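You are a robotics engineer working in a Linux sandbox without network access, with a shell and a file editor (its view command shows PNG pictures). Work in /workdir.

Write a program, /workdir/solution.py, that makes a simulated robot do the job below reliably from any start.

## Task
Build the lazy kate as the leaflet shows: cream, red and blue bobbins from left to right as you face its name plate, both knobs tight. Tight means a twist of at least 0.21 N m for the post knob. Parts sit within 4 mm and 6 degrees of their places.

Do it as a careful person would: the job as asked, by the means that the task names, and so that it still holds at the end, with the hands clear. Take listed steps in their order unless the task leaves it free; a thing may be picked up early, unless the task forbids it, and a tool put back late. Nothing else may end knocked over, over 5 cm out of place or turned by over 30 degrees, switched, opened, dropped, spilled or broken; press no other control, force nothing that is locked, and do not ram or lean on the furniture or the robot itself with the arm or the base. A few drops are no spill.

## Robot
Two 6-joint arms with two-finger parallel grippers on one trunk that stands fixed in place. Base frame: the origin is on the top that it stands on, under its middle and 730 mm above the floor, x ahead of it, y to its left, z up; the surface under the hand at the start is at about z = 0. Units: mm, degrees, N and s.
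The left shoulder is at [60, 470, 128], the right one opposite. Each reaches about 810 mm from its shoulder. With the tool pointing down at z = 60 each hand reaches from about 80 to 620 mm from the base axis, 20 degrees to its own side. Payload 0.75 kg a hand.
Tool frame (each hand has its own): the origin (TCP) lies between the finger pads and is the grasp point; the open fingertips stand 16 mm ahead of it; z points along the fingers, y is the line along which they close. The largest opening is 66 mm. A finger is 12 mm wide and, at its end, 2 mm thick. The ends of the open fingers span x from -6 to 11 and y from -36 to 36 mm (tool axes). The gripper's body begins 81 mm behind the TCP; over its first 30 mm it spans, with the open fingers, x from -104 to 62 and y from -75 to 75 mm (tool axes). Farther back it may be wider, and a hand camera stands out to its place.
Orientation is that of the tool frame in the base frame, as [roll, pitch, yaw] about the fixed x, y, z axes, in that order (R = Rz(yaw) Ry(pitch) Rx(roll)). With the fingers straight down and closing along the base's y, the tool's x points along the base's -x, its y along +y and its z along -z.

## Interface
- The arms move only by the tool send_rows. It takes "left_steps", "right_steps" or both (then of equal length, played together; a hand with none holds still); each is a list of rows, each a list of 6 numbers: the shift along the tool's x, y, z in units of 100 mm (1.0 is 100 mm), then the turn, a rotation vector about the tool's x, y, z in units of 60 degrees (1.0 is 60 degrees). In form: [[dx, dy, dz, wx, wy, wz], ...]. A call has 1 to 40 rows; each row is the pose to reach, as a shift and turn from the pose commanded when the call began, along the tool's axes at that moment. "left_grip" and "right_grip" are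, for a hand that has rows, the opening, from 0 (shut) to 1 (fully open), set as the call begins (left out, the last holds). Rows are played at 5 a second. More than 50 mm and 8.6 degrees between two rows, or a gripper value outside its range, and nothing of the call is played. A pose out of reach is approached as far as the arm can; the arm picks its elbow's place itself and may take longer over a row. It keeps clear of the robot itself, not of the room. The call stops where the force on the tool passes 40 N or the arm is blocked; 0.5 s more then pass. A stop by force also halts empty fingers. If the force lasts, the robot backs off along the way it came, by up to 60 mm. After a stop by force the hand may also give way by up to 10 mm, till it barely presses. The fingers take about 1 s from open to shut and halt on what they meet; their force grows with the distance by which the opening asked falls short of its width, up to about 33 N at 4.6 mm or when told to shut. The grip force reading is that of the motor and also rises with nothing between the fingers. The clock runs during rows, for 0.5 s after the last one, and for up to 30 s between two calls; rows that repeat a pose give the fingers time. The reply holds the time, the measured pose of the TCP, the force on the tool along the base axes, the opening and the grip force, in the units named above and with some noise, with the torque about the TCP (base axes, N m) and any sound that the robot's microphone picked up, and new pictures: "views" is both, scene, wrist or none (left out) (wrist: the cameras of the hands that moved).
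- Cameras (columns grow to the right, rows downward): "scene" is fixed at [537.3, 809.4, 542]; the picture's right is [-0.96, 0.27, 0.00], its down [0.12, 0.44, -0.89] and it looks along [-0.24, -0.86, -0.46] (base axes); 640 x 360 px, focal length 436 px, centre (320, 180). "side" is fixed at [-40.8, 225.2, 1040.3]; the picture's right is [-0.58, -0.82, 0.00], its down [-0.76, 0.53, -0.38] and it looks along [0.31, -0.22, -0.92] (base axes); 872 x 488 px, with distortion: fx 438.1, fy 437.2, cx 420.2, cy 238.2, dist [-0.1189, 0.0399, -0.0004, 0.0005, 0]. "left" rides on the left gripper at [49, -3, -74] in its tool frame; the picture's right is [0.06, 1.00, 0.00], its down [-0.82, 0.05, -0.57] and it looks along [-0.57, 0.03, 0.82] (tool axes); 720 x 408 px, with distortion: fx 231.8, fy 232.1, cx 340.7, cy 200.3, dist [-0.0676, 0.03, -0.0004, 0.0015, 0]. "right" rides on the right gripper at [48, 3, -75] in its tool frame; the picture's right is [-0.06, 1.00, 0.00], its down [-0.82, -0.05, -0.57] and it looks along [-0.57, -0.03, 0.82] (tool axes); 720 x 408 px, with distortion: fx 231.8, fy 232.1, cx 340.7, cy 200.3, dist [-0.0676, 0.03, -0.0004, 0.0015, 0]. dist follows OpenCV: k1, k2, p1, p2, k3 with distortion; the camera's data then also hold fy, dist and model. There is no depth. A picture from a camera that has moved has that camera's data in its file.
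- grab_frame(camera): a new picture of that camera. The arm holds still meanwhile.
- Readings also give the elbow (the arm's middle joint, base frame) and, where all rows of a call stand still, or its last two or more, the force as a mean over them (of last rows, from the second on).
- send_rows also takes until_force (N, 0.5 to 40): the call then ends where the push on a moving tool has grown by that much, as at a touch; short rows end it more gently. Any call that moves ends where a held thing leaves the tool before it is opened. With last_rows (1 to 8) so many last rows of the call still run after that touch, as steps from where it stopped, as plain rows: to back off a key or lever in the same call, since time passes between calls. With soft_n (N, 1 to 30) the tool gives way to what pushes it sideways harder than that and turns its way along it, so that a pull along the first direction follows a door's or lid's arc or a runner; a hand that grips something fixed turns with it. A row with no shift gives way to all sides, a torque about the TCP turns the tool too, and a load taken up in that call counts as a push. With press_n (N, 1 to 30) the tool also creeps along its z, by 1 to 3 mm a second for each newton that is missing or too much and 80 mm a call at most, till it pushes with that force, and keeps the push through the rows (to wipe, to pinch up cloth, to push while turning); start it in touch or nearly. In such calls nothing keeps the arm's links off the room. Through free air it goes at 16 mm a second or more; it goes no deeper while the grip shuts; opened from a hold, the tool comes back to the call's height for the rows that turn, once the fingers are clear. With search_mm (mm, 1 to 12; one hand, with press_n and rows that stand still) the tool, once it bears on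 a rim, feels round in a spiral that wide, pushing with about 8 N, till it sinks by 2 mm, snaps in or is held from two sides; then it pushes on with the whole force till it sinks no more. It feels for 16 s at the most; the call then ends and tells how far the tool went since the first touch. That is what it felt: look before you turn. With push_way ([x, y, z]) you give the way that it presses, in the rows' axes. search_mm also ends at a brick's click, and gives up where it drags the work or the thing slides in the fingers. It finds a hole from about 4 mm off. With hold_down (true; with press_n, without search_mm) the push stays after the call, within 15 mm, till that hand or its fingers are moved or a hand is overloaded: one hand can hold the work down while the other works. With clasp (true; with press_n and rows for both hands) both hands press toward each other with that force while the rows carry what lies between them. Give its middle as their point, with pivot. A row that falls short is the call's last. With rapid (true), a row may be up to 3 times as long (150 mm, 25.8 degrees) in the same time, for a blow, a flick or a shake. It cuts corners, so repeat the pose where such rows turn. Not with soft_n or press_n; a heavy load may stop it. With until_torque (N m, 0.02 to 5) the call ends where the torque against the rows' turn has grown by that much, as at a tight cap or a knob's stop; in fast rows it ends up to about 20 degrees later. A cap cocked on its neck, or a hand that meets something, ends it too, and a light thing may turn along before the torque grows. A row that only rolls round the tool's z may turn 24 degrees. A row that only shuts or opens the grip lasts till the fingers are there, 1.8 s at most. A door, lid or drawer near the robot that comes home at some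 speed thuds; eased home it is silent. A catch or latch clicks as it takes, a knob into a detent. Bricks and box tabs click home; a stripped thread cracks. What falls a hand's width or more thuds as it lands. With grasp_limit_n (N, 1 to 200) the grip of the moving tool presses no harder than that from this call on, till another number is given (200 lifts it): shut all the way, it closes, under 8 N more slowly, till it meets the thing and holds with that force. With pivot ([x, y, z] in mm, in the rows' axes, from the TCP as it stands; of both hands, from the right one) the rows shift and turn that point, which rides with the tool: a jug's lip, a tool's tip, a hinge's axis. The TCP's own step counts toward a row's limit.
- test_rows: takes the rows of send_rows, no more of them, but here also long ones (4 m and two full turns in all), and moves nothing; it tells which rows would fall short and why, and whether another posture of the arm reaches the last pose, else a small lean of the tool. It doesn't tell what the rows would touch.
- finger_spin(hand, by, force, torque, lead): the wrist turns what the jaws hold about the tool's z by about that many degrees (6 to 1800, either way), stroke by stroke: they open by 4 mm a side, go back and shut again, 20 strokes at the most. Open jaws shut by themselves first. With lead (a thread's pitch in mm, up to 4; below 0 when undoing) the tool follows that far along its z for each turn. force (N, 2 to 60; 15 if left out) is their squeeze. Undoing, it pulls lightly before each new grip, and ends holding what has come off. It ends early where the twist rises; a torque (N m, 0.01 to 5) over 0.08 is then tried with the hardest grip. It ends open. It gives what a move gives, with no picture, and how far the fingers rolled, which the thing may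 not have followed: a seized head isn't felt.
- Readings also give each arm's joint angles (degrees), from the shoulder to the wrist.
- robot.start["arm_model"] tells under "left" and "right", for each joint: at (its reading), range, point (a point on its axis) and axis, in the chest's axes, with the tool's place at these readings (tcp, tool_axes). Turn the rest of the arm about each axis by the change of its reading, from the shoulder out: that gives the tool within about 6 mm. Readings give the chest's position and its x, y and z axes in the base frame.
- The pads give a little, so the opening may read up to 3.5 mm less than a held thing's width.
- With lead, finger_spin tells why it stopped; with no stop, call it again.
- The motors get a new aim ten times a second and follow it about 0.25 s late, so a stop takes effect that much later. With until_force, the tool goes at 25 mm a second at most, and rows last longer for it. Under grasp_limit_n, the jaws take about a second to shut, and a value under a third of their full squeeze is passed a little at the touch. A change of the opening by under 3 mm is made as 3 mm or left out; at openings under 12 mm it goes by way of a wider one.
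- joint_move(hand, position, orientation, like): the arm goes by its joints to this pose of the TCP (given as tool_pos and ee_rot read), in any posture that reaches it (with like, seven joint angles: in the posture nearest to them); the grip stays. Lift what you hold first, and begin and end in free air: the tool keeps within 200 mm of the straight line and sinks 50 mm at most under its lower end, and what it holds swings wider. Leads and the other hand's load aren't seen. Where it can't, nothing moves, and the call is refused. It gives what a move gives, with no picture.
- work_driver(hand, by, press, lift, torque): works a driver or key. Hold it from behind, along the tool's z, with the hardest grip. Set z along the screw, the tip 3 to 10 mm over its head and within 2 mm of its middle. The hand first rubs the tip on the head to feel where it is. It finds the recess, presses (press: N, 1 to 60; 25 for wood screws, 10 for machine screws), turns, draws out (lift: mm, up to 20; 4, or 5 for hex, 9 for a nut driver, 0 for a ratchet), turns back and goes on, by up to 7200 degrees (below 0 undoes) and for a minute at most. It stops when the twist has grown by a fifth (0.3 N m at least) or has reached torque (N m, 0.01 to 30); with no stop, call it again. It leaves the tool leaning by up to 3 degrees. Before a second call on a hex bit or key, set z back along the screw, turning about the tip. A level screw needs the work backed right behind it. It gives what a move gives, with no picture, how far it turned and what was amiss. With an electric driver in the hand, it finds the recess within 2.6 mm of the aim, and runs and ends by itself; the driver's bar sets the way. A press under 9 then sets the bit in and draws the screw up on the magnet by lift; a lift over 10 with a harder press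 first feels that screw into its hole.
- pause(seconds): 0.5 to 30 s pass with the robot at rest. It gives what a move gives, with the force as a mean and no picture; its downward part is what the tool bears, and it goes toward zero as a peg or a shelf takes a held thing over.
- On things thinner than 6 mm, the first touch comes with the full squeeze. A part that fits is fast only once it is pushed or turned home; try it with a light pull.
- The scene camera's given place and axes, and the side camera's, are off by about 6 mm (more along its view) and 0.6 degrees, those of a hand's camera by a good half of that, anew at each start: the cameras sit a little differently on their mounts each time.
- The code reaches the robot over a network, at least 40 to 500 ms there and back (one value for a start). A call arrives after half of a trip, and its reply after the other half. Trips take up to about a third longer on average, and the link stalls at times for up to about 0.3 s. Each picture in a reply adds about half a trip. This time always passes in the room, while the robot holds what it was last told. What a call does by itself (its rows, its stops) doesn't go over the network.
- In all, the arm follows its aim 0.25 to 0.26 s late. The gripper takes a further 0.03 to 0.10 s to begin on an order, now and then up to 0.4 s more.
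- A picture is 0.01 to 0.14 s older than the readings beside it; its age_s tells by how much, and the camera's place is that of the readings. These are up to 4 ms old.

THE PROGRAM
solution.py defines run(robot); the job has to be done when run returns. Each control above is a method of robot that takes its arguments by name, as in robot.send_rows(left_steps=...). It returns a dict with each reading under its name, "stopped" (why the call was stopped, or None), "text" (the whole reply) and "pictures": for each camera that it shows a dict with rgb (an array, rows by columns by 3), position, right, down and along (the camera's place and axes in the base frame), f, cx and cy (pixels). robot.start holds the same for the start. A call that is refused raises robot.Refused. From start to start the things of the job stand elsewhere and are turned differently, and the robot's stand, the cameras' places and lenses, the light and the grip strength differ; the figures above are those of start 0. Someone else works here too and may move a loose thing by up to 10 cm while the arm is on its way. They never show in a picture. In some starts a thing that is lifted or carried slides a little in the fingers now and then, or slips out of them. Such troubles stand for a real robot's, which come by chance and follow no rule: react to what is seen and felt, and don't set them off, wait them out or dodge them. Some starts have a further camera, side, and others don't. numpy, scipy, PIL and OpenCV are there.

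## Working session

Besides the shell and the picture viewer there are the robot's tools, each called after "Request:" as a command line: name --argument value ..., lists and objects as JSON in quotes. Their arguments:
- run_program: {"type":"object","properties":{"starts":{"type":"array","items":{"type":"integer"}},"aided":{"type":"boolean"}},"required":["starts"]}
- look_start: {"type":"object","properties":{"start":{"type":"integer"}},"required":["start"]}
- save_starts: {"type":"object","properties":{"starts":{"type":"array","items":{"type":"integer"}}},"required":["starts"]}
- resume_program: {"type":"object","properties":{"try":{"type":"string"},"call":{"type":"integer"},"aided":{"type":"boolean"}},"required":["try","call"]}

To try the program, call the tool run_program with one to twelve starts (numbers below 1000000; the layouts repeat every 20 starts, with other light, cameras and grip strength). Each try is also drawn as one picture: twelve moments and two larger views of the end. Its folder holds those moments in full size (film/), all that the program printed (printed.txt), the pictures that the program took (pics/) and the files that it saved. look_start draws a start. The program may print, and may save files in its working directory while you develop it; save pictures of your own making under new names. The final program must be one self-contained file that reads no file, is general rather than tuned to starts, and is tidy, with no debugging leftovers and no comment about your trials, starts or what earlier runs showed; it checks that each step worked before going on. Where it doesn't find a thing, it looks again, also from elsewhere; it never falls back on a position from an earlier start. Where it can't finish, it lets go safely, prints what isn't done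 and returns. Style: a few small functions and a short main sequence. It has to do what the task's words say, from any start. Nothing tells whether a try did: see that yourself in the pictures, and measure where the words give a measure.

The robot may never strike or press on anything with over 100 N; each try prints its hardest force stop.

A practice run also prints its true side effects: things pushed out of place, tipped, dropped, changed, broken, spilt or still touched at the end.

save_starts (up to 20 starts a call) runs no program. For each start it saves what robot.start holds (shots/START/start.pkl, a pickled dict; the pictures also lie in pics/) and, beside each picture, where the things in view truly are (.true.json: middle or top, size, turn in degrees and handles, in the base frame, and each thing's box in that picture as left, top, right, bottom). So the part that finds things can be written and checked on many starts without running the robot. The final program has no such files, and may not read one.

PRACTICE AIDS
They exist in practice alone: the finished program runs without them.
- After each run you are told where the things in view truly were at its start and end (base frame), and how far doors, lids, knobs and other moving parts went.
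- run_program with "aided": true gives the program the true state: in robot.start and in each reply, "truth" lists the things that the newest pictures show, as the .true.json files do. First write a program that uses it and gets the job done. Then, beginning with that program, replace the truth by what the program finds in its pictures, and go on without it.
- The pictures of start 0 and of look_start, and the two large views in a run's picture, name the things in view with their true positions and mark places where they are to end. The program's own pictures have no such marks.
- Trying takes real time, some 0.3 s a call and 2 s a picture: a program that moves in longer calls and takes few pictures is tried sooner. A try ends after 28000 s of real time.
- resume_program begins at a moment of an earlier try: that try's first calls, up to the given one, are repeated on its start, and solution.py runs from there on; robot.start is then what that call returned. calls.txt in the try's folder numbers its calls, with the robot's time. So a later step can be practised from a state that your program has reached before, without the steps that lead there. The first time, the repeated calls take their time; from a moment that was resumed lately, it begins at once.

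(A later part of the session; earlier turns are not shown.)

```bash
cd /workdir/dev; cat src/10_geometry.py src/20_kit.py src/30_arm.py
```

```text
"""Build the lazy kate with two arms.

The hand cameras first survey the kit board; fitting the board's and the base's edges in those
pictures calibrates both arms.  Every part is then found by its colour, gripped, measured in the
hand by both cameras, fitted, and looked at again where it should sit.

Poses are 4x4 matrices in the base frame, in mm and degrees.
"""
import copy
import heapq
import itertools
from collections import namedtuple
from contextlib import suppress

import cv2
import numpy as np
from numpy.linalg import inv, norm
from scipy.linalg import block_diag
from scipy.spatial import ConvexHull
from scipy.spatial.transform import Rotation

X, Y, Z = np.eye(3)
RAD = np.pi / 180


class Trouble(Exception):
    """A step did not work out."""


class Lost(Exception):
    """The job cannot go on."""


# ---------------------------------------------------------------- geometry

def turn(vector):
    return cv2.Rodrigues(np.array(vector, float) * RAD)[0]


def turn_of(R):
    return Rotation.from_matrix(R).as_rotvec(degrees=True)


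def pose(place=(0, 0, 0), R=np.eye(3)):
    T = np.eye(4)
    T[:3, :3], T[:3, 3] = R, place
    return T


def apply(T, points):
    return np.asarray(points) @ T[:3, :3].T + T[:3, 3]


def nudge(T, by):
    """T shifted by by[:3] and turned about its own origin by by[3:], in base axes."""
    return pose(T[:3, 3] + by[:3], turn(by[3:]) @ T[:3, :3])


def gap(A, B):
    """The nudge that takes B to A."""
    return np.r_[A[:3, 3] - B[:3, 3], turn_of(A[:3, :3] @ B[:3, :3].T)]


def shifted(T, by):
    return pose(T[:3, 3] + by, T[:3, :3])


def at_height(T, z):
    return shifted(T, Z * (z - T[2, 3]))


def heading_of(way):
    return np.arctan2(way[1], way[0]) / RAD


def pointing(heading, tilt):
    """Tool axes with the fingers tilted from straight down toward a heading."""
    return turn(Z * heading) @ turn(-Y * tilt) @ np.diag([-1., 1, -1])


class Solid:
    """A convex body.  Each row of edges: point, tangent, the two faces' normals, way inward."""

    def __init__(self, corners, colour=None, step=2.0):
        self.corners, self.colour = np.array(corners, float), colour
        hull = ConvexHull(self.corners)
        self.planes = np.unique(hull.equations.round(5), axis=0)
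        self.middle = self.corners.mean(0)
        self.radius = norm(self.corners - self.middle, axis=1).max()
        rows = []
        for face, others in enumerate(hull.neighbors):
            for k, other in enumerate(others):
                n1, n2 = hull.equations[face, :3], hull.equations[other, :3]
                if other > face and n1 @ n2 < 0.9999:
                    a, b = self.corners[np.delete(hull.simplices[face], k)]
                    count = int(norm(b - a) / step) + 1
                    rows += [np.r_[a + (b - a) * (i + 0.5) / count, (b - a) / norm(b - a), n1, n2, -n1 - n2]
                             for i in range(count)]
        self.edges = np.array(rows)
        cells = np.unique((self.edges[:, :3] / (3 * step)).round(), axis=0, return_index=True)[1]
        self.frame = np.vstack([self.corners, self.edges[cells, :3]])

    def patches(self, area):
        """Rows of a point and its normal, strewn over the surface, one for so many square mm."""
        hull = ConvexHull(self.corners)
        a, b, c = self.corners[hull.simplices.T]
        count = np.arange(int(hull.area / area) + 1) + 0.5
        face = np.searchsorted(np.cumsum(norm(np.cross(b - a, c - a), axis=1)), count / len(count) * 2 * hull.area)
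        u, v = np.sqrt(count * 0.7548777 % 1)[:, None], (count * 0.5698403 % 1)[:, None]
        return np.c_[a[face] * (1 - u) + u * (b[face] * v + c[face] * (1 - v)), hull.equations[face, :3]]

    def distance(self, points):
        return (points @ self.planes[:, :3].T + self.planes[:, 3]).max(-1)

    def hides(self, eye, points, slack):
        """Whether the lines from the eye to the points pass through this solid."""
        near = self.planes[:, :3] @ eye + self.planes[:, 3] + slack
        far = points @ self.planes[:, :3].T + self.planes[:, 3] + slack
        cross = near / np.where(near == far, 1e-9, near - far)
        enter = np.where((near > 0) & (far <= 0), cross, 0).max(1)
        leave = np.where((near <= 0) & (far > 0), cross, 1).min(1)
        return (enter < leave) & ~((near > 0) & (far > 0)).any(1)


def box(xs, ys, zs, colour=None, step=2.0):
    return Solid(list(itertools.product(xs, ys, zs)), colour, step)


def block(width, zs, colour=None, at=(0, 0)):
    half = np.array([-width, width]) / 2
    return box(at[0] + half, at[1] + half, zs, colour)


def turned(profile, colour=None, sides=24, step=2.0):
    """A solid of revolution about z from (diameter, z) pairs."""
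    angles = np.arange(sides) * 2 * np.pi / sides
    return Solid([(d / 2 * np.cos(a), d / 2 * np.sin(a), z) for d, z in profile for a in angles], colour, step)


def hole(width, y, z, up=1, square=False):
    """Edge rows for the mouth of a hole in a face that looks up or down."""
    if square:
        outs = np.repeat([X, Y, -X, -Y], 5, axis=0)
        slide = np.tile(np.linspace(-0.3, 0.3, 5), 4) * width
    else:
        outs = np.array([turn(Z * a) @ X for a in range(0, 360, 24)])
        slide = np.zeros(len(outs))
    return np.array([np.r_[out * width / 2 + np.cross(Z, out) * s + (0, y, z), np.cross(Z, out), Z * up, Z * up, out]
                     for out, s in zip(outs, slide)])


class Thing:
    """Solids that move together, with the holes that can be seen in the first of them."""

    def __init__(self, name, solids, holes=(), T=np.eye(4)):
        self.name, self.solids, self.T = name, solids, T
        sets = [(solids[0], rows) for rows in holes] + [(solid, solid.edges) for solid in solids]
        self.edges = np.vstack([rows for _, rows in sets])
        self.colours = np.concatenate([[solid.colour or ''] * len(rows) for solid, rows in sets])

    def placed(self, T=None):
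        return [(solid, self.T if T is None else T) for solid in self.solids]


def solids_of(things):
    return [pair for thing in things for pair in thing.placed()]


class Obstacles:
    """A list of (solid, pose), made ready for many questions."""

    def __init__(self, placed):
        self.placed = [(solid, inv(T), apply(T, solid.frame)) for solid, T in placed]
        self.low = np.array([frame.min(0) for _, _, frame in self.placed]).reshape(-1, 3)
        self.high = np.array([frame.max(0) for _, _, frame in self.placed]).reshape(-1, 3)

    def clearance(self, movers, enough=15.0):
        """The least distance from these (solid, pose) pairs, counted up to `enough`."""
        least = enough
        for a, A in movers:
            corners = apply(A, a.corners)
            apart = np.maximum(self.low - corners.max(0), corners.min(0) - self.high).max(1)
            for k in np.flatnonzero(apart < max(least, 0)):
                b, back, frame = self.placed[k]
                distance = min(b.distance(apply(back @ A, a.frame)).min(), a.distance(apply(inv(A), frame)).min())
                least = min(least, max(distance, apart[k]) if apart[k] > 0 else distance)
        return least


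def hidden(eye, points, placed, slack=0.4):
    """Which points lie behind one of the (solid, pose) pairs."""
    covered = np.zeros(len(points), bool)
    rays = (points - eye) / norm(points - eye, axis=1)[:, None]
    for solid, T in placed:
        toward = apply(T, solid.middle) - eye
        near = np.flatnonzero(~covered & (toward @ toward - np.maximum(rays @ toward, 0) ** 2 < (solid.radius + 4) ** 2))
        if len(near):
            back = inv(T)
            covered[near] = solid.hides(apply(back, eye), apply(back, points[near]), slack)
    return covered


# ---------------------------------------------------------------- the kit

SURE, CLEAR = 0.45, 0.65        # the share of its outline at which a thing counts as seen, and as seen beyond doubt
BOARD_TOP, BASE_TOP = 9.0, 42.0
ROD_HOLES, POST_HOLES = (72, 0, -72), (132, -132)      # from left to right, facing the name plate
STEPS = ([('rod', y) for y in ROD_HOLES] + [('whorl', y) for y in ROD_HOLES]
         + list(zip(('cream bobbin', 'red bobbin', 'blue bobbin'), ROD_HOLES))
         + [('post', y) for y in POST_HOLES] + [('rail', 0)] + [('knob', y) for y in POST_HOLES])
STANDS = {'rod': [(60, y, 86) for y in (-225, -285, -345)], 'post': [(-110, y, 90.5) for y in (230, -230)]}
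BASE_ON_BOARD = pose((-30, 0, 0))
UPRIGHT, ON_SIDE, UPSIDE_DOWN = np.eye(3), turn(Y * 90), turn(X * 180)


def make_board():
    solids = [box((-165, 165), (-440, 440), (8.4, BOARD_TOP), 'green', 5), box((-164, 164), (-439, 439), (-20, 8.5), step=5)]
    solids += [block(28, (BOARD_TOP, 37), 'wood', at) for at in STANDS['rod']]
    solids += [block(34, (BOARD_TOP, 33), 'wood', at) for at in STANDS['post']]
    solids += [box((83, 107), (y - 5, y + 5), (BOARD_TOP, 15)) for y in (100, -100)]
    return Thing('board', solids)


def make_base():
    holes = [hole(8.4, y, BASE_TOP) for y in ROD_HOLES] + [hole(15, y, BASE_TOP, square=True) for y in POST_HOLES]
    return Thing('base', [box((-55, 55), (-155, 155), (17, BASE_TOP), 'wood')], holes)


def make_easel():
    """The leaflet's stand behind the board, in the board's frame."""
    leaflet = Solid([(x, y, z) for y in (-220, 220) for x, z in ((178, 66), (178, 88), (378, 352), (420, 352), (420, 66))], step=8)
    return Thing('easel', [leaflet] + [box((191, 420), (y - 14, y + 14), (0, 66), step=8) for y in (200, -200)])


def make_foot(shoulder):
    profiles = [(242, 0), (242, 25)], [(170, 25), (170, 80), (140, 173)]
    return [Solid(turned(profile).corners + shoulder * (1, 1, 0), step=5) for profile in profiles]


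def make_room(shoulders):
    """The table top, the robot's trunk, the feet of its arms, and walls that may stand at the table's ends."""
    trunk = [turned([(125, 0), (125, 120)], step=8), turned([(70, 120), (70, 900)], step=12)]
    feet = [solid for shoulder in shoulders for solid in make_foot(shoulder)]
    walls = [box((-400, 800), (side * 615, side * 700), (0, 900), step=100) for side in (-1, 1)]
    return Thing('room', [box((-100, 800), (-700, 700), (-50, 0), step=100)] + trunk + feet + walls)


def grasp(tilt, height, pad, cost=0.0, heading=0):
    """A tool pose in a part's frame: the point `pad` (tool x, z) lies on the part's axis at that height."""
    return pose(Z * height, pointing(heading, tilt)) @ pose((-pad[0], 0, -pad[1])), cost


def tip_grasps(tilts, height, heading=0):
    """Grasps with the very fingertips, for flat things."""
    return [grasp(tilt, height, (4 + np.clip(tilt / 10, -4, 4), 14.5), abs(tilt - 20) / 40, heading) for tilt in tilts]


def lying_grasps(heights, depth):
    """Grasps for a long thing on its side, at these places along it."""
    return [grasp(tilt, height, (4, depth), abs(tilt - 90) / 40 + abs(height) / 40) for tilt in (50, 70, 90, 110, 130) for height in heights]


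class Part(Thing):
    """A loose part, with its origin in its middle and z along its holes or its length."""

    rests = (UPRIGHT,)          # ways in which it can lie
    leans = ()                  # further turns from these in which it may be found
    spins = range(0, 360, 15)   # turns about z that leave it alike
    reversible = True           # whether it is alike upside down
    spare_grasps = []           # further grasps, only for setting it down elsewhere or another way up
    onto = None                 # the kind of part that it is put onto
    sure = SURE                 # the support at which it counts as seen
    slopes = (50, 70)           # how steeply it is best looked at
    drops = (0,)                # how far above its seat it may be let go
    lenience = 0.0              # how far its edges count from nearby where their colour seems wrong
    width = seat = entry = 0.0  # where it is gripped; heights of its middle in place, and as it starts to go on

    def __init__(self, name, colour, solids, holes=()):
        super().__init__(name, solids, holes)
        self.colour, self.views = colour, []
        self.fitted = self.seen_twice = False
        self.corners = np.vstack([solid.corners for solid in solids])
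        self.skin = np.vstack([solid.patches(self.width / 3) for solid in solids if solid.colour in (colour, 'brass')])
        self.skin_colours = np.full(len(self.skin), colour)

    def straighten(self):
        """Choose among its alike poses the one with z, and then x, pointing most upward."""
        if self.reversible and self.T[2, 2] < 0:
            self.T = self.T @ pose(R=UPSIDE_DOWN)
        if len(self.spins) > 4:
            self.T = self.T @ pose(R=turn(Z * np.arctan2(self.T[2, 1], self.T[2, 0]) / RAD))

    def alike(self, T):
        flips = (UPRIGHT, UPSIDE_DOWN) if self.reversible else (UPRIGHT,)
        return [T @ pose(R=flip @ turn(Z * spin)) for flip in flips for spin in self.spins]

    def as_gripped(self):
        """The poses that it may have once the fingers have shut on it, each with a cost."""
        return [(up, shifted(T, Z * up)) for T in self.alike(self.T) for up in (0, 1.5)]


class Rod(Part):
    width, seat, entry, rests, leans = 8.0, 93.0, 119.0, (ON_SIDE,), [Y * angle for angle in (-24, -12, 12, 24)]
    sure = 0.3
    grasps = [grasp(tilt, 50, (4, depth), abs(tilt - 35) / 40 + (depth - 4) / 4) for tilt in (20, 35, 50, 65) for depth in (4, 15.5)]
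    spare_grasps = lying_grasps((0, 35, 65), 15.5)

    def __init__(self):
        super().__init__('rod', 'steel', [turned([(5, -77), (8, -75), (8, 75), (5, 77)], 'steel', 16)])

    def as_gripped(self):
        """The fingers roll a lying rod to their middle, so one of them may go down close beside it."""
        across = np.cross(self.T[:3, 2], Z)
        shifts = (0, 4, -4) if norm(across) > 0.7 else (0,)
        return [(cost + abs(by) / 2, shifted(T, across * by)) for cost, T in super().as_gripped() for by in shifts]


class Whorl(Part):
    width, seat, entry, onto, drops = 35.5, 47.0, 175.0, 'rod', (6, 20, 35, 50, 65)
    leans = (X * 25, X * -25, Y * 25, Y * -25)
    grasps = tip_grasps((-20, 0, 15, 30, 40, 48), -2)

    def __init__(self):
        super().__init__('whorl', 'brown', [turned([(35.5, -5), (35.5, 5)], 'brown')], [hole(10, 0, 5 * s, s) for s in (1, -1)])


class Bobbin(Part):
    width, seat, entry, onto, rests, drops = 55.0, 98.0, 216.0, 'rod', (UPRIGHT, ON_SIDE), (0, 15, 30)
    slopes = (35, 50)
    grasps = [grasp(tilt, 22, (4, 6), abs(tilt - 40) / 40) for tilt in (15, 30, 45, 60, 72)]
    spare_grasps = lying_grasps((0, 30), 12)

    def __init__(self, colour):
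        solids = [turned([(55.2, 41 * s), (55.2, 46 * s)], 'wood') for s in (1, -1)] + [turned([(52.8, -41), (52.8, 41)], colour)]
        super().__init__(colour + ' bobbin', colour, solids, [hole(10, 0, 46 * s, s) for s in (1, -1)])


class Post(Part):
    width, seat, entry, rests = 22.0, 100.0, 121.5, (ON_SIDE,)
    leans = [Y * angle for angle in (-14, 14, 166, 180, 194)]
    spins, reversible = (0, 90, 180, 270), False
    grasps = [grasp(tilt, 38, (4, depth), abs(tilt - 25) / 40 + (depth - 4) / 4) for tilt in (-20, 0, 15, 30, 45, 60) for depth in (4, 9)]
    spare_grasps = lying_grasps((-48, -20, 10, 42), 14)

    def __init__(self):
        tenon = Solid([(x * w, y * w, z) for w, z in ((7.2, -58), (7.2, -77.5), (5.7, -79.5)) for x in (-1, 1) for y in (-1, 1)], 'wood')
        super().__init__('post', 'wood', [block(21.8, (-58, 52.5), 'wood'), tenon, turned([(8, 52.5), (8, 79.5)], 'steel', 16)])


class Rail(Part):
    width, seat, entry, onto, spins = 26.0, 159.5, 186.5, 'post', (0, 180)
    leans = [Y * angle for angle in (-40, -20, 20, 40, 90)]
    grasps = tip_grasps((0, 10, 20, 30, 40), -3, 90)
    spare_grasps = [(shifted(G, Y * y), cost + abs(y) / 40) for G, cost in grasps for y in (-126, -70, 70, 126)]

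    def __init__(self):
        holes = [hole(10.2 if y in ROD_HOLES else 9.3, y, 7 * s, s) for y in ROD_HOLES + POST_HOLES for s in (1, -1)]
        super().__init__('rail', 'brown', [box((-13, 13), (-150, 150), (-7, 7), 'brown')], holes)

    def as_gripped(self):
        """A steep rail is gripped across its corners; a hand that leans sideways tips a flat one over an edge."""
        if 0.4 < abs(self.T[2, 0]) < 0.85:
            return [(0, T) for T in self.alike(self.T @ pose(R=turn(Y * 28 * np.sign(self.T[2, 0]))))]
        tipped = [(abs(roll) / 6, pose((np.sign(roll) * 13, 0, -7), turn(Y * roll)) @ pose((np.sign(roll) * -13, 0, 7)))
                  for roll in (0, 6, -6, 11, -11)]
        return [(cost, T) for cost, tip in tipped for T in self.alike(self.T @ tip)]


class Knob(Part):
    width, seat, entry, onto, reversible, lenience = 27.0, 175.5, 188.5, 'post', False, 0.25
    leans = [turn(Z * heading) @ X * tilt for tilt in (30, 60, 90) for heading in range(0, 360, 45)] + [X * 180]
    grasps = [grasp(0, -5, (0, 16))]
    spare_grasps = [grasp(tilt, 3, (4, depth), abs(abs(tilt - 90) - 45) / 40 + (depth - 10) / 4)
                    for tilt in (-35, 0, 25, 45, 55, 90, 125, 135, 145, -135) for depth in (10, 13.5)]

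    def __init__(self):
        solids = [turned([(27, -3), (27, 9)], 'black'), turned([(14.5, -9), (14.5, -3)], 'brass', 16)]
        super().__init__('knob', 'black', solids, [hole(13.5, 0, 9), hole(14.7, 0, -3, -1)])
        self.skin_colours[norm(self.skin[:, :2], axis=1) < 7.3] = 'brass'


# ---------------------------------------------------------------- the arms

UPPER_ARM, FOREARM, HAND = np.array([60., 0, 300]), 300.0, 199.7
JOINT_AXES = (Z, Y, Y, X, Y, X)
JOINT_LOW = np.array([-170, -70, 22, -110, 14, -168])
JOINT_HIGH = np.array([170, 66, 168, 110, 119, 168])
WRIST_TO_TOOL = pose(X * HAND, turn(Y * 90))
ELBOW_ROOM = 70     # how far an elbow may swing outward of its shoulder: a wall may stand there
MAX_OPENING = 66.0
CAMERA = np.array([48.5, 0, -74.5])


def finger_solids(side):
    tip = [(x, side * y, 16) for x in (-0.8, 9.2) for y in (0, 1.7)]
    root = [(x, side * y, -30) for x in (-17, 18) for y in (0, 22)]
    return [Solid(tip + root, 'black', 1.5), box((-25, 28), (0, side * 25), (-81, -30), step=4)]


FINGERS = {side: finger_solids(side) for side in (-1, 1)}
GRIPPER = [box((-28, 28), (-74, 74), (-105, -80), step=4), box((-104, -30), (-23, 23), (-138, -92), step=4),
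           box((28, 62), (-14, 14), (-93, -71), step=4), box((-32, 32), (-40, 40), (-225, -105), step=5)]
UPPER_LINK = box((-30, 75), (-35, 35), (100, 325), step=8)
FORE_LINK = box((0, 300), (-35, 35), (-30, 30), step=8)


def hand_solids(T, opening):
    fingers = [(solid, T @ pose(Y * side * opening / 2)) for side in (-1, 1) for solid in FINGERS[side]]
    return fingers + [(solid, T) for solid in GRIPPER]


def link_poses(root, q):
    """The frames after each of the six joints."""
    frames = [root]
    for offset, axis, angle in zip((0 * X, 0 * X, UPPER_ARM, X * FOREARM, 0 * X, 0 * X), JOINT_AXES, q - [0, 0, 90, 0, 0, 0]):
        frames.append(frames[-1] @ pose(offset, turn(axis * angle)))
    return frames[1:]


def forward(root, q):
    return link_poses(root, q)[-1] @ WRIST_TO_TOOL


def inverse(root, T):
    """Joint angles for a tool pose, elbow up; an arm that is too short is given stretched."""
    W = inv(root) @ T @ inv(WRIST_TO_TOOL)
    x, y, z = W[:3, 3]
    reach, upper = norm(W[:3, 3]), norm(UPPER_ARM)
    rise = np.arcsin(z / reach)
    up = (rise + np.arccos(np.clip((upper ** 2 + reach ** 2 - FOREARM ** 2) / (2 * upper * reach), -1, 1))) / RAD
    fore = (rise - np.arccos(np.clip((FOREARM ** 2 + reach ** 2 - upper ** 2) / (2 * FOREARM * reach), -1, 1))) / RAD
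    waist, shoulder = np.arctan2(y, x) / RAD, np.arctan2(UPPER_ARM[2], UPPER_ARM[0]) / RAD - up
    M = (turn(Z * waist) @ turn(-Y * fore)).T @ W[:3, :3]
    wrist = np.arctan2(M[1, 0], -M[2, 0]), np.arccos(np.clip(M[0, 0], -1, 1)), np.arctan2(M[0, 1], M[0, 2])
    return np.r_[waist, shoulder, 90 - shoulder - fore, np.array(wrist) / RAD]


def timed(root, path, pace):
    """Rows along a path of joint postures that start and end gently."""
    tools = [forward(root, q) for q in path]
    legs = [max(norm(gap(B, A)[:3]) / pace, norm(gap(B, A)[3:]) / 6.5, np.abs(b - a).max() / 7, 1e-6)
            for A, B, a, b in zip(tools, tools[1:], path, path[1:])]
    marks = np.r_[0, np.cumsum(legs)]
    count = int(np.ceil(marks[-1])) + (2 if marks[-1] > 1 else 0)
    speeds = np.minimum(np.minimum(np.arange(1, count + 1), np.arange(count, 0, -1)) / 2, 1)
    return [np.array([np.interp(t, marks, column) for column in path.T]) for t in np.cumsum(speeds) / speeds.sum() * marks[-1]]


class Arm:
    """One arm.  Joint angles are as read; tool poses are true ones, by the calibration."""

    # joint offsets, the arm's foot (shift, tilt), the camera's mount (shift, turn)
    ERROR_SPREAD = np.array([2, 2, 2, 4, 4, 5] + [8, 8, 4, 0.7, 0.7] + [5, 5, 7, 0.5, 0.5, 0.5])

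    def __init__(self, robot, side):
        self.robot, self.side = robot, side
        self.root = pose(np.add(robot.start['arm_model'][side]['point'][1], robot.start['chest position']))
        self.outward = np.sign(self.root[1, 3])
        self.foot = Obstacles([(solid, np.eye(4)) for solid in make_foot(self.root[:3, 3])])
        self.barred = []                        # postures that the robot would not take
        self.error, self.green = np.zeros(17), None
        self.load, self.grip = None, None       # the part in the hand and its pose in the tool frame
        self.read(robot.start)
        self.aim = self.q.copy()                # what the joints were last told
        self.sag = np.zeros(6)                  # how far they rest from their aim, friction aside
        self.way = np.zeros(6)                  # which way each was last driven

    def read(self, reply):
        angles = Rotation.from_euler('xyz', reply[self.side + '_ee_rot'], degrees=True)
        self.q = inverse(self.root, pose(reply[self.side + '_tool_pos'], angles.as_matrix()))
        self.opening = reply[self.side + '_opening']
        if self.load:
            self.load.T = self.tool() @ self.grip

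    def hold(self, part):
        self.load, self.grip = part, inv(self.tool()) @ part.T

    def true_root(self):
        return nudge(self.root, np.r_[self.error[6:11], 0])

    def links(self, q):
        return link_poses(self.true_root(), q + self.error[:6])

    def tool(self, q=None):
        return self.links(self.q if q is None else q)[-1] @ WRIST_TO_TOOL

    def joints(self, T):
        return inverse(self.true_root(), T) - self.error[:6]

    def allows(self, q, margin=0):
        if np.any(q < JOINT_LOW + margin) or np.any(q > JOINT_HIGH - margin):
            return False
        if margin >= 0 and any(norm(q - barred) < 12 for barred in self.barred):
            return False
        forward_lean = (turn(Y * q[1]) @ UPPER_ARM)[0]
        return forward_lean > 0 or forward_lean * np.sin(q[0] * RAD) * self.outward < ELBOW_ROOM

    def solids(self, q=None, opening=None):
        links = self.links(self.q if q is None else q)
        hand = hand_solids(links[-1] @ WRIST_TO_TOOL, self.opening if opening is None else opening)
        return hand + [(FORE_LINK, links[2]), (UPPER_LINK, links[1])]

    def own_room(self, q, opening):
        """How much nearer to the arm's own foot the robot's guard would let the hand come."""
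        return self.foot.clearance(hand_solids(forward(self.root, q), opening), 30) - 10

    def lever(self, q=None):
        return norm(self.tool(q)[:2, 3] - self.root[:2, 3])

    def friction(self, q):
        """Half the angle by which each joint's aim can change before the joint follows."""
        return np.array([0.1, 0.1 + self.lever(q) / 1100, 0.3, 0.04, 0.04, 0.04])

    def give(self, newtons):
        """About how far the soft arm yields to a push from below."""
        return newtons * (self.lever() / 460) ** 2

    def send(self, aims, opening=None, **options):
        """Play joint aims as the rows of one call.  Gives the reply."""
        start = inv(forward(self.root, self.aim))
        steps = [start @ forward(self.root, q) for q in aims]
        options[self.side + '_steps'] = [np.r_[S[:3, 3] / 100, turn_of(S[:3, :3]) / 60].tolist() for S in steps]
        if opening is not None:
            options[self.side + '_grip'] = float(np.clip(opening / MAX_OPENING, 0, 1))
        try:
            reply = self.robot.send_rows(**options)
        except self.robot.Refused as refusal:
            raise Trouble('a move of the %s arm was refused: %s' % (self.side, refusal))
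        self.read(reply)
        short = 'out of reach' in reply['text']
        self.aim = self.q.copy() if reply['stopped'] or short else np.array(aims[-1])
        if short:
            self.barred.append(np.array(aims[-1]))
            raise Trouble('the %s arm falls short of a pose' % self.side)
        if reply['stopped'] and not ('until_torque' in options and 'torque' in reply['stopped']):
            raise Trouble('the %s arm was stopped: %s' % (self.side, reply['stopped']))
        return reply

    def roll(self, angle, pace, **options):
        """Turn the last joint alone, by `pace` degrees a row, and rest there.  Gives the reply."""
        angles = np.linspace(self.aim[5], angle, int(abs(angle - self.aim[5]) / pace) + 2)[1:]
        return self.send([np.r_[self.aim[:5], a] for a in (*angles, angle, angle, angle)], **options)

    def set_opening(self, opening):
        self.send([self.aim] * (2 + int(abs(self.opening - opening) / 13)), opening)

    def follow(self, path, pace=35.0, touching=False, opening=None):
        """Move through joint postures, allowing for sag and friction; pace is in mm a row."""
        path, before = np.array([self.q, *path]), self.q
        last = path[-1] - path[max(len(path) - 4, 0)]
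        self.way = np.where(np.abs(last) > 0.1, np.sign(last), self.way)
        lead = self.sag + self.way * self.friction(path[-1])
        aims = timed(self.root, np.vstack([self.aim, path[1:] + lead]), pace)
        while len(aims) > 30:
            self.send(aims[:25], opening)
            aims = aims[25:]
        self.send(aims + aims[-1:], opening)
        if not touching:
            self.sag += (path[-1] - self.q) * (1 if np.abs(self.q - before).max() > 5 else 0.6)

    def swing(self, q, opening=None):
        self.follow(np.linspace(self.q, q, 9)[1:], opening=opening)

    def straight(self, T):
        """Joint postures along the straight way to T."""
        start = self.tool()
        step = gap(T, start)
        count = int(max(norm(step[:3]) / 8, norm(step[3:]) / 3)) + 1
        return [self.joints(nudge(start, step * (k + 1) / count)) for k in range(count)]

    def move(self, T, pace=15.0, **options):
        path = self.straight(T)
        if not all(self.allows(q, -6) for q in path):
            raise Trouble('the %s arm cannot move there in a straight line' % self.side)
        self.follow(path, pace, **options)

    def settle(self, T, within=1.0, tries=3):
        """Correct the pose until the tool rests at T."""
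        for _ in range(tries):
            miss = gap(T, self.tool())
            if norm(miss[:3]) < within and norm(miss[3:]) < 0.7:
                break
            self.move(T)
```

```bash
cd /workdir/dev; cat src/40_vision.py src/45_finding.py
```

```text
# ---------------------------------------------------------------- seeing

# Middle and spread of log(R/G), log(B/G) and log(G), measured from the board's green.
COLOURS = {
    'green': ((0, 0, -0.05), (0.06, 0.07, 0.35)), 'table': ((0.22, -0.13, 0.75), (0.07, 0.06, 0.25)),
    'wood': ((0.36, -0.31, 0.35), (0.08, 0.11, 0.5)), 'brown': ((0.47, -0.17, -0.25), (0.08, 0.08, 0.35)),
    'black': ((0.19, 0.03, -0.4), (0.05, 0.08, 0.5)), 'steel': ((0.21, -0.08, 0.05), (0.1, 0.12, 0.55)),
    'cream': ((0.23, -0.09, 0.27), (0.04, 0.05, 0.22)), 'red': ((1.05, -0.3, -0.85), (0.25, 0.25, 0.5)),
    'blue': ((-0.2, 0.4, -0.5), (0.2, 0.17, 0.45)), 'brass': ((0.33, -0.55, 0.2), (0.13, 0.3, 0.6)),
    'shining brown': ((0.36, -0.04, 0.25), (0.04, 0.045, 0.25)), 'shaded brass': ((0.55, -1.1, -0.8), (0.12, 0.35, 0.45)),
    'gleam': ((0.16, 0.06, 0.3), (0.05, 0.06, 0.45)), 'white': ((0.19, -0.02, 0.82), (0.04, 0.035, 0.22))}
BLUR = 2.5      # mm beside a thing in which its colour runs into the ground's
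FINE = np.float32(8000)
LINEAR = ((np.arange(256) / 255) ** 2.2).astype(np.float32)


def tones(rgb):
    logs = np.log(cv2.GaussianBlur(rgb.astype(np.float32), (0, 0), 0.7) + 4)
    return np.dstack([logs[..., 0] - logs[..., 1], logs[..., 2] - logs[..., 1], logs[..., 1]])


def board_green(pictures):
    """The tone of the board in one camera: the greenest large cluster of middling brightness."""
    t = np.vstack([tones(picture['rgb'])[:150:3, ::3].reshape(-1, 3) for picture in pictures])
    t = t[(t[:, 0] < 0.1) & (t[:, 1] < 0.1) & (t[:, 2] > 3.8) & (t[:, 2] < 5.2)]
    if len(t) < 200:
        raise Lost('the kit board is not in sight')
    return np.median(t[t[:, 0] < np.percentile(t[:, 0], 10) + 0.06], axis=0)


def as_lit(colour, R):
    """The colour of a part that is turned by R: lying, steel and cream yarn catch the light from above."""
    return {'steel': 'gleam', 'cream': 'white'}.get(colour, colour) if abs(R[2, 2]) < 0.7 else colour


def likeness(tone, colour):
    shades = [np.float32(COLOURS[name]) for name in COLOURS if name.endswith(colour)]
    return np.max([np.exp(-0.25 * (((tone - middle) / spread) ** 2).sum(-1)) for middle, spread in shades], axis=0)


def packed(image):
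    """An image in half the memory."""
    return np.int16(np.rint(np.clip(image, -4, 4) * FINE))


def sample(image, pixels):
    """The values of a packed image at these pixels."""
    flat = np.float32(pixels).reshape(-1, 2)
    padded = np.resize(flat, (len(flat) // 256 + 1, 256, 2))
    values = cv2.remap(image, padded, None, cv2.INTER_LINEAR, borderMode=cv2.BORDER_REPLICATE) / FINE
    return values.reshape((-1,) + image.shape[2:])[:len(flat)].reshape(pixels.shape[:-1] + image.shape[2:])


class View:
    """A picture of a hand camera with the pose that the camera truly had."""

    SLACK_SPREAD = np.array([0.4] * 3 + [0.06] * 3)

    def __init__(self, arm, q, picture, in_sight, lenience=0.0):
        """in_sight: the robot's own solids; lenience: how far an edge counts where its colour is wrong."""
        self.arm, self.q, self.opening, self.in_sight, self.lenience = arm, q, arm.opening, in_sight, lenience
        rgb = picture['rgb']
        axes = Rotation.from_matrix(np.c_[picture['right'], picture['down'], picture['along']]).as_matrix()
        self.mount = inv(forward(arm.root, q)) @ pose(picture['position'], axes)
        self.focal = np.array([picture['f'], picture.get('fy', picture['f'])])
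        self.centre = np.array([picture['cx'], picture['cy']]) - 0.5
        self.dist = np.array(picture.get('dist', np.zeros(5)), float)
        self.light = packed(cv2.GaussianBlur(LINEAR[rgb], (0, 0), 0.6))
        self.tone = packed(tones(rgb) - arm.green)
        self.slack, self.beliefs = np.zeros(6), {}
        self.update()

    def update(self):
        self.tool = nudge(self.arm.tool(self.q), self.slack)
        self.T = self.tool @ self.mount @ pose(self.arm.error[11:14], turn(self.arm.error[14:]))
        self.eye, self.into, self.heading = self.T[:3, 3], inv(self.T), heading_of(self.T[:3, 2])
        self.fingers = [(solid, self.tool @ pose(Y * side * self.opening / 2)) for side in (-1, 1) for solid in FINGERS[side]]

    def project(self, points):
        local = apply(self.into, points)
        x, y = np.moveaxis(np.clip(local[..., :2] / np.maximum(local[..., 2:], 1e-3), -3, 3), -1, 0)
        k1, k2, p1, p2, k3 = self.dist
        r2 = x * x + y * y
        grow = 1 + r2 * (k1 + r2 * (k2 + r2 * k3))
        bent = x * grow + 2 * p1 * x * y + p2 * (r2 + 2 * x * x), y * grow + p1 * (r2 + 2 * y * y) + 2 * p2 * x * y
        return np.stack(bent, -1) * self.focal + self.centre

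    def frames(self, points, border=4):
        pixels = self.project(points)
        inside = (pixels > border).all(-1) & (pixels < np.array(self.tone.shape[1::-1]) - border).all(-1)
        return inside & (apply(self.into, points)[..., 2] > 10)

    def sees(self, points, things, own_fingers=False, berth=-0.4):
        """Which points are in the picture and hidden by nothing known, with that wide a berth round the things."""
        seen = self.frames(points)
        for placed, slack in ((self.fingers, 0.4 if own_fingers else -1.2), (self.in_sight, -2), (solids_of(things), -berth)):
            seen[seen] = ~hidden(self.eye, points[seen], placed, slack)
        return seen

    def shows(self, colour, points):
        """From 0 to 1: how surely the picture has this colour at these points, and not the board's or the table's."""
        if colour not in self.beliefs:
            odds = {name: likeness(self.tone / FINE, name) ** 2 for name in (colour, 'green', 'table')}
            beliefs = {name: odd / (sum(odds.values()) + 0.03) for name, odd in odds.items()}
            border = np.prod([cv2.dilate(beliefs[name], np.ones((5, 5))) for name in ('green', 'table')], axis=0)
            self.beliefs = dict([*list(self.beliefs.items())[-1:], (colour, packed(beliefs[colour] * (1 - border)))])
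        return sample(self.beliefs[colour], self.project(points))

    def outline(self, thing, things, own_fingers=False):
        """Indices of the thing's edge rows that show as outlines or holes, a few pixels apart."""
        edges = thing.edges
        toward = apply(inv(thing.T), self.eye) - edges[:, :3]
        toward /= norm(toward, axis=1)[:, None]
        first, second = (toward * edges[:, 6:9]).sum(1), (toward * edges[:, 9:12]).sum(1)
        mouth = (edges[:, 6:9] == edges[:, 9:12]).all(1)
        rows = np.flatnonzero(((first * second < 0) | (mouth & (first > 0.4))) & (thing.colours != ''))
        cells = (self.project(apply(thing.T, edges[rows, :3])) / 3).round() @ [1, 4096]
        rows = rows[np.unique(cells, return_index=True)[1]]
        return rows[self.sees(apply(thing.T, edges[rows, :3]), things, own_fingers)]

    def match(self, thing, rows, reach):
        """Search across these edges.  Gives points, pixels per mm across, offsets and trust."""
        points = apply(thing.T, thing.edges[rows, :3])
        pixels = self.project(points)
        slopes = np.stack([self.project(points + 0.1 * axis) - pixels for axis in (X, Y, Z)], -1) / 0.1
        along = np.einsum('nij,nj->ni', slopes, thing.edges[rows, 3:6] @ thing.T[:3, :3].T)
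        along /= norm(along, axis=1)[:, None] + 1e-9
        across = along[:, ::-1] * [1, -1]
        inward = np.einsum('ni,nij,nj->n', across, slopes, thing.edges[rows, 12:] @ thing.T[:3, :3].T)
        across *= np.where(inward > 0, -1, 1)[:, None]
        steps = np.arange(-reach - 2.5, reach + 2.6, 0.5)
        lines = pixels[:, None] + steps[:, None] * across[:, None]
        light = sum(sample(self.light, lines + k * along[:, None]) for k in (-1, 0, 1)) / 3
        tone, colours, own = sample(self.tone, lines), thing.colours[rows], np.zeros(lines.shape[:2])
        if thing.name == 'rod' and abs(thing.T[2, 2]) < 0.7:      # lying, it gleams along its middle: only hue marks its flanks
            light, colours = (light / (light.sum(-1, keepdims=True) + 1e-4) ** 0.93) ** 2.2, np.full(len(rows), 'gleam')
        for colour in set(colours):
            own[colours == colour] = likeness(tone[colours == colour], colour)
        step = norm(light[:, 4:] - light[:, :-4], axis=2)[:, 2:-2]
        left, top, right = step[:, :-2], step[:, 1:-1], step[:, 2:]
        contrast = top / (norm(light[:, 7:-3] + light[:, 3:-7], axis=2) + 0.02)
        inside, outside = np.maximum(own[:, 1:-9], self.lenience), own[:, 9:-1]
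        trust = ((top >= left) & (top > right)) * np.minimum(contrast / 0.15, 1) ** 2 * inside * (1 - 0.7 * outside)
        best = (trust * np.exp(-0.5 * (steps[5:-5] / reach) ** 2)).argmax(1)
        pick = np.arange(len(rows)), best
        peak = 0.25 * (left - right)[pick] / np.minimum((left - 2 * top + right)[pick], -1e-9)
        return points, np.einsum('ni,nij->nj', across, slopes), steps[5:-5][best] + np.clip(peak, -0.5, 0.5), trust[pick]


def twist(points, slopes, about):
    """Pixels across each edge per mm and degree of a nudge about a point."""
    return np.c_[slopes, np.cross(points - about, slopes) * RAD]


def error_slopes(view, points, slopes, on_hand):
    """Pixels across each edge per unit of the arm's calibration."""
    arm, axes = view.arm, view.T[:3, :3]
    camera = twist(points, slopes, view.eye)
    joints = [twist(points, slopes, link[:3, 3])[:, 3:] @ (link[:3, :3] @ axis) for link, axis in zip(arm.links(view.q), JOINT_AXES)]
    body = np.c_[np.transpose(joints), twist(points, slopes, arm.root[:3, 3])[:, :5]] * (not on_hand)
    return -np.c_[body, camera[:, :3] @ axes, camera[:, 3:] @ axes]


def adjust(views, things, spreads, reaches, guides=(), arms=()):
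    """Fit poses to the edges in the views.

    spreads maps each thing to be fitted to how far it may be off (a nudge, or a matrix of six nudges);
    guides are fixed things that steady the views; arms are calibrated along; all things may hide edges.
    """
    starts = {thing: thing.T for thing in spreads}
    items = list(spreads) + list(arms) + list(views)
    spread = [np.array(s, float) for s in spreads.values()] + [Arm.ERROR_SPREAD] * len(arms) + [View.SLACK_SPREAD] * len(views)
    ends = np.cumsum([len(s) for s in spread])
    slot = {item: slice(end - len(s), end) for item, s, end in zip(items, spread, ends)}
    stiffness = block_diag(*(np.diag(s ** -2) if s.ndim == 1 else inv(s @ s.T) for s in spread))
    for reach in reaches:
        blocks = []
        for view in views:
            tips = [Thing('finger', [solid], T=T) for solid, T in view.fingers[::2]] if view.arm in arms else []
            for thing in list(spreads) + list(guides) + tips:
                rows = view.outline(thing, things, thing in tips)
                if thing in tips:
                    rows = rows[thing.edges[rows, 2] > -12]
                if not len(rows):
                    continue
                points, slopes, offsets, trust = view.match(thing, rows, reach)
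                A = np.zeros((len(rows), ends[-1]))
                if thing in spreads:
                    A[:, slot[thing]] = twist(points, slopes, thing.T[:3, 3])
                if thing not in tips:
                    A[:, slot[view]] = -twist(points, slopes, view.tool[:3, 3])
                if view.arm in arms:
                    A[:, slot[view.arm]] = error_slopes(view, points, slopes, thing in tips)
                blocks.append((A, offsets, trust))
        if not blocks:
            return
        A, offsets, trust = (np.concatenate(column) for column in zip(*blocks))
        now = np.concatenate([gap(thing.T, starts[thing]) for thing in spreads] + [a.error for a in arms] + [v.slack for v in views])
        change = np.zeros(len(now))
        for width in (0.7, 0.5, 0.35, 0.3):
            weights = trust / (1 + ((offsets - A @ change) / (width * reach)) ** 2) ** 2 * (3 / reach) ** 2
            change = np.linalg.solve((A.T * weights) @ A + stiffness, A.T @ (weights * offsets) - stiffness @ now)
        for thing in spreads:
            thing.T = nudge(thing.T, change[slot[thing]])
        for arm in arms:
            arm.error = arm.error + change[slot[arm]]
        for view in views:
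            view.slack = view.slack + change[slot[view]]
            view.update()


def support(views, thing, things):
    """The share of the thing's outline that the views confirm, and how much outline they show."""
    found = [view.match(thing, rows, 2)[2:] for view in views if len(rows := view.outline(thing, things))]
    if not found:
        return 0.0, 0
    offsets, trust = (np.concatenate(column) for column in zip(*found))
    return float(np.mean(np.exp(-offsets ** 2 / 1.5) * np.minimum(trust / 0.3, 1))), len(offsets)


# The table as a grid, seen from above.
CELL = 4.0
GRID = np.stack(np.meshgrid(np.arange(20, 600, CELL), np.arange(-620, 621, CELL), indexing='ij'), -1)


def colour_map(views, height, things, colour):
    """For each cell at this height, how much the views that see it show the colour."""
    points = np.c_[GRID.reshape(-1, 2), np.full(GRID[..., 0].size, height)]
    total, count = np.zeros(len(points)), np.zeros(len(points))
    for view in views:
        near = np.flatnonzero(norm(points[:, :2] - view.eye[:2], axis=1) < 1.6 * (view.eye[2] - height) + 60)
        near = near[view.sees(points[near], things, berth=BLUR)]
        total[near] += view.shows(colour, points[near])
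        count[near] += 1
    return (total / (count + 0.7)).reshape(GRID.shape[:2])


def best_rectangle(score, half_size, headings):
    """The pose of the rectangle that stands out most from the score on each of its sides."""
    outer = np.multiply(half_size, 1.08) + 5
    reach = int(norm(outer + 18) / CELL) + 1
    offsets = np.stack(np.mgrid[-reach:reach + 1, -reach:reach + 1], -1) * CELL
    found = []
    for heading in headings:
        local = offsets @ turn(Z * heading)[:2, :2]
        beyond = np.concatenate([local - outer, -local - outer], -1)
        around = (beyond.max(-1) > 0) & (beyond.max(-1) < 18)
        masks = [(np.abs(local) <= half_size).all(-1)] + [around & (beyond.argmax(-1) == side) for side in range(4)]
        inside, *sides = (cv2.filter2D(np.float32(score), -1, np.float32(mask / mask.sum())) for mask in masks)
        sums = inside - (np.max(sides, axis=0) + np.mean(sides, axis=0)) / 2
        found.append((sums.max(), heading, tuple(GRID.reshape(-1, 2)[sums.argmax()])))
    _, heading, (x, y) = max(found)
    return pose((x, y, 0), turn(Z * heading))


def on_table(shift, heading):
    """The spread of a thing that stands flat."""
    return [shift, shift, 1e-3, 1e-3, 1e-3, heading]


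def pivoted(T, point, axes, spread):
    """The spread of a thing at T that shifts along these axes and turns about them through a point."""
    nudges = block_diag(axes, axes) * spread
    nudges[:3, 3:] = np.cross(nudges[3:, 3:].T * RAD, T[:3, 3] - point).T
    return nudges


def calibrate(views, arms, board, base):
    """Find the board and the base, and with them the errors of both arms and their cameras."""
    board.T = best_rectangle(colour_map(views, BOARD_TOP, [], 'green'), (165, 440), range(-30, 31, 2))
    base.T = board.T @ BASE_ON_BOARD
    both = [board, base]
    adjust(views, both, {board: on_table(20, 3)}, (45, 35, 25, 18, 12, 8), arms=arms)
    base.T = best_rectangle(colour_map(views, BASE_TOP, [], 'wood'), (55, 155), range(-45, 46, 3))
    adjust(views, both, {board: on_table(20, 3), base: on_table(20, 5)}, (12, 8, 6, 4, 3, 2, 2), arms=arms)
    return min(support(views, thing, both)[0] for thing in both)


# ---------------------------------------------------------------- finding the parts

def nearest_views(views, place, things, count=5):
    clear = [view for view in views if view.sees(place[None], things)[0]]
    return sorted(clear, key=lambda view: norm(view.eye - place))[:count]


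def try_pose(views, part, T, others, spread=(10, 10, 3, 10, 10, 15), reaches=(14, 9, 6, 4, 3, 2)):
    """Fit the part from a guess.  Gives how well the views bear it out, and the fitted pose."""
    part.T = T
    adjust(views, others + [part], {part: spread}, reaches)
    share, count = support(views, part, others + [part])
    return share * min(count / 30, 1), part.T


def laid(part, R, place, board, base):
    """The pose of a part that lies turned by R on whatever is at that place."""
    under = [top for thing, top in ((base, BASE_TOP), (board, BOARD_TOP))
             if thing.solids[0].distance(apply(inv(thing.T), (*place[:2], top))) < 1]
    return pose((*place[:2], max(under, default=0) - (part.corners @ R[2]).min()), R)


def level(part):
    """The way of lying flat that is nearest to the part's pose."""
    longest = np.ptp(part.corners, axis=0).argmax()
    ways = [turn(Z * heading) @ R for R in part.rests for heading in range(0, 360, 6)]
    return max(ways, key=lambda R: abs(R[:, longest] @ part.T[:3, longest]))


def skin_match(views, part, others, nudges=np.zeros((1, 6))):
    """The area in the pictures where the part's skin has its own colour, for each nudge of the part; and its whole area."""
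    points, normals = apply(part.T, part.skin[:, :3]), part.skin[:, 3:] @ part.T[:3, :3].T
    moved = points + nudges[:, None, :3] + np.cross(nudges[:, None, 3:] * RAD, points - part.T[:3, 3])
    right, whole = np.zeros(len(nudges)), 1e-12
    for view in views:
        distance = norm(view.eye - points, axis=1)
        facing = ((view.eye - points) * normals).sum(1) / distance
        seen, area = facing > 0.25, facing / distance ** 2
        seen[seen] = view.sees(points[seen], others, berth=BLUR) & ~hidden(view.eye, points[seen], part.placed())
        whole += area[seen].sum()
        for colour in set(part.skin_colours[seen]):
            rows = seen & (part.skin_colours == colour)
            right += view.shows(as_lit(colour, part.T), moved[:, rows]) @ area[rows]
    return right, whole


def colouring(views, part, others):
    """From 0 to 1: how plainly the part has its own colour where the views show it."""
    right, whole = skin_match(views, part, others)
    return min(right[0] / whole / 0.55, 1)


def by_colour(views, part, R, place, others):
    """Shift a part that lies turned by R onto the most of its colour near a place.  Gives the amount and the pose."""
    size = np.ptp(part.corners, axis=0)
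    axes = turn(Z * heading_of(R[:, size.argmax()])) * (max(size.max() / 2.5, part.width), part.width, 0)
    for reach, count in ((0.6, 7), (0.13, 5)):
        part.T = laid(part, R, place, *others[:2])
        steps = np.array(list(itertools.product(*[np.linspace(-reach, reach, count)] * 2, [0])))
        right, whole = skin_match(views, part, others, np.c_[steps @ axes.T, 0 * steps])
        place = place + axes @ steps[np.argmax(right * (1 - 0.05 * norm(steps, axis=1)))]
    return right.max() - 0.4 * whole, laid(part, R, place, *others[:2])


def snuggled(views, part, T, others):
    """A pose near T in which the part covers more of its colour: a thin thing's edges are only found from very near."""
    across = np.array(list(itertools.product(*[(-1, 0, 1)] * 2, [0], *[(-1, 0, 1)] * 2, [0])))
    along = np.outer(np.arange(-24, 25, 2), np.r_[Z, 0 * Z])
    part.T = T
    for steps in (4 * across, 3 * across, 2 * across, along, 2 * across, across, along / 2):
        nudges = steps @ block_diag(*[part.T[:3, :3].T] * 2)
        right, _ = skin_match(views, part, others, nudges)
        part.T = nudge(part.T, nudges[np.argmax(right * (1 - 0.001 * norm(steps, axis=1)))])
    return part.T


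def try_lying(views, part, T, others):
    """Fit a part that lies loose; a fit that floats, sinks into something or has the wrong colour counts for less.

    Gives the fit's worth, the area that it accounts for, and the pose.
    """
    share, T = try_pose(views, part, T, others, (6, 6, 2, 6, 6, 10), (9, 6, 4, 3, 2))
    obstacles = Obstacles(solids_of(others))
    air = max(abs(obstacles.clearance(part.placed(shifted(T, -Z * fall)), 25) + fall) for fall in (0, 4))
    likelihood = (1 + 0.05 * np.abs(T[2, :3]).max() ** 8) / (1 + (air / 7) ** 2)
    return share * colouring(views, part, others) * likelihood, skin_match(views, part, others)[0][0], T


def best_pose(views, part, R, place, others):
    """The best fit near a place, among the ways in which the part may lie there."""
    near = nearest_views(views, place, others)
    flat, *leaning = [by_colour(near, part, R @ turn(lean), place, others) for lean in [0 * X, *part.leans]]
    likeliest = [T for _, T in [flat, *sorted(leaning, key=lambda guess: -guess[0])[:6]]]
    if part.name == 'rod':
        likeliest = [snuggled(near, part, T, others) for T in likeliest[:3]]
    fits = [try_lying(near, part, T, others) for T in [laid(part, R, place, *others[:2]), *likeliest]]
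    most = max(area for _, area, _ in fits) + 1e-12
    return max(((worth * area / most, T) for worth, area, T in fits), key=lambda fit: fit[0])


def candidates(views, part, others):
    """Fits of the part to its stands and to the patches of its colour: the clear ones, then the others, best first."""
    for at in STANDS.get(part.name, ()):
        T = others[0].T @ pose(at)
        if all(norm(thing.T[:3, 3] - T[:3, 3]) > 15 for thing in others):
            fit = try_pose(nearest_views(views, T[:3, 3], others), part, T, others, (2, 2, 0.5, 1, 1, 2), (6, 4, 3, 2))
            if fit[0] > SURE:
                yield fit
    doubtful = []
    for R in part.rests:
        corners = part.corners @ R.T
        half_size, height = np.maximum(np.abs(corners[:, :2]).max(0), CELL), -corners[:, 2].min()
        headings = [0] if np.ptp(half_size) < 1 else range(0, 180, 3 if half_size.max() > 60 else 15)
        for floor, count in ((BOARD_TOP - 1, 6), (BASE_TOP, 2)):
            score = colour_map(views, floor + height + min(height, 5), others, as_lit(part.colour, R)) * (np.abs(GRID[..., 1]) < 555)
            for _ in range(count):
                T = best_rectangle(score, half_size, headings)
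                score[(np.abs((GRID - T[:2, 3]) @ T[:2, :2]) < half_size + 6).all(-1)] = np.median(score)
                fit = best_pose(views, part, T[:3, :3] @ R, T[:3, 3] + Z * (floor + height), others)
                if fit[0] > CLEAR:
                    yield fit
                elif all(norm((fit[1] - T)[:3, 3]) > 10 or fit[0] > worth for worth, T in doubtful):
                    doubtful.append(fit)
    yield from sorted(doubtful, key=lambda fit: -fit[0])
```

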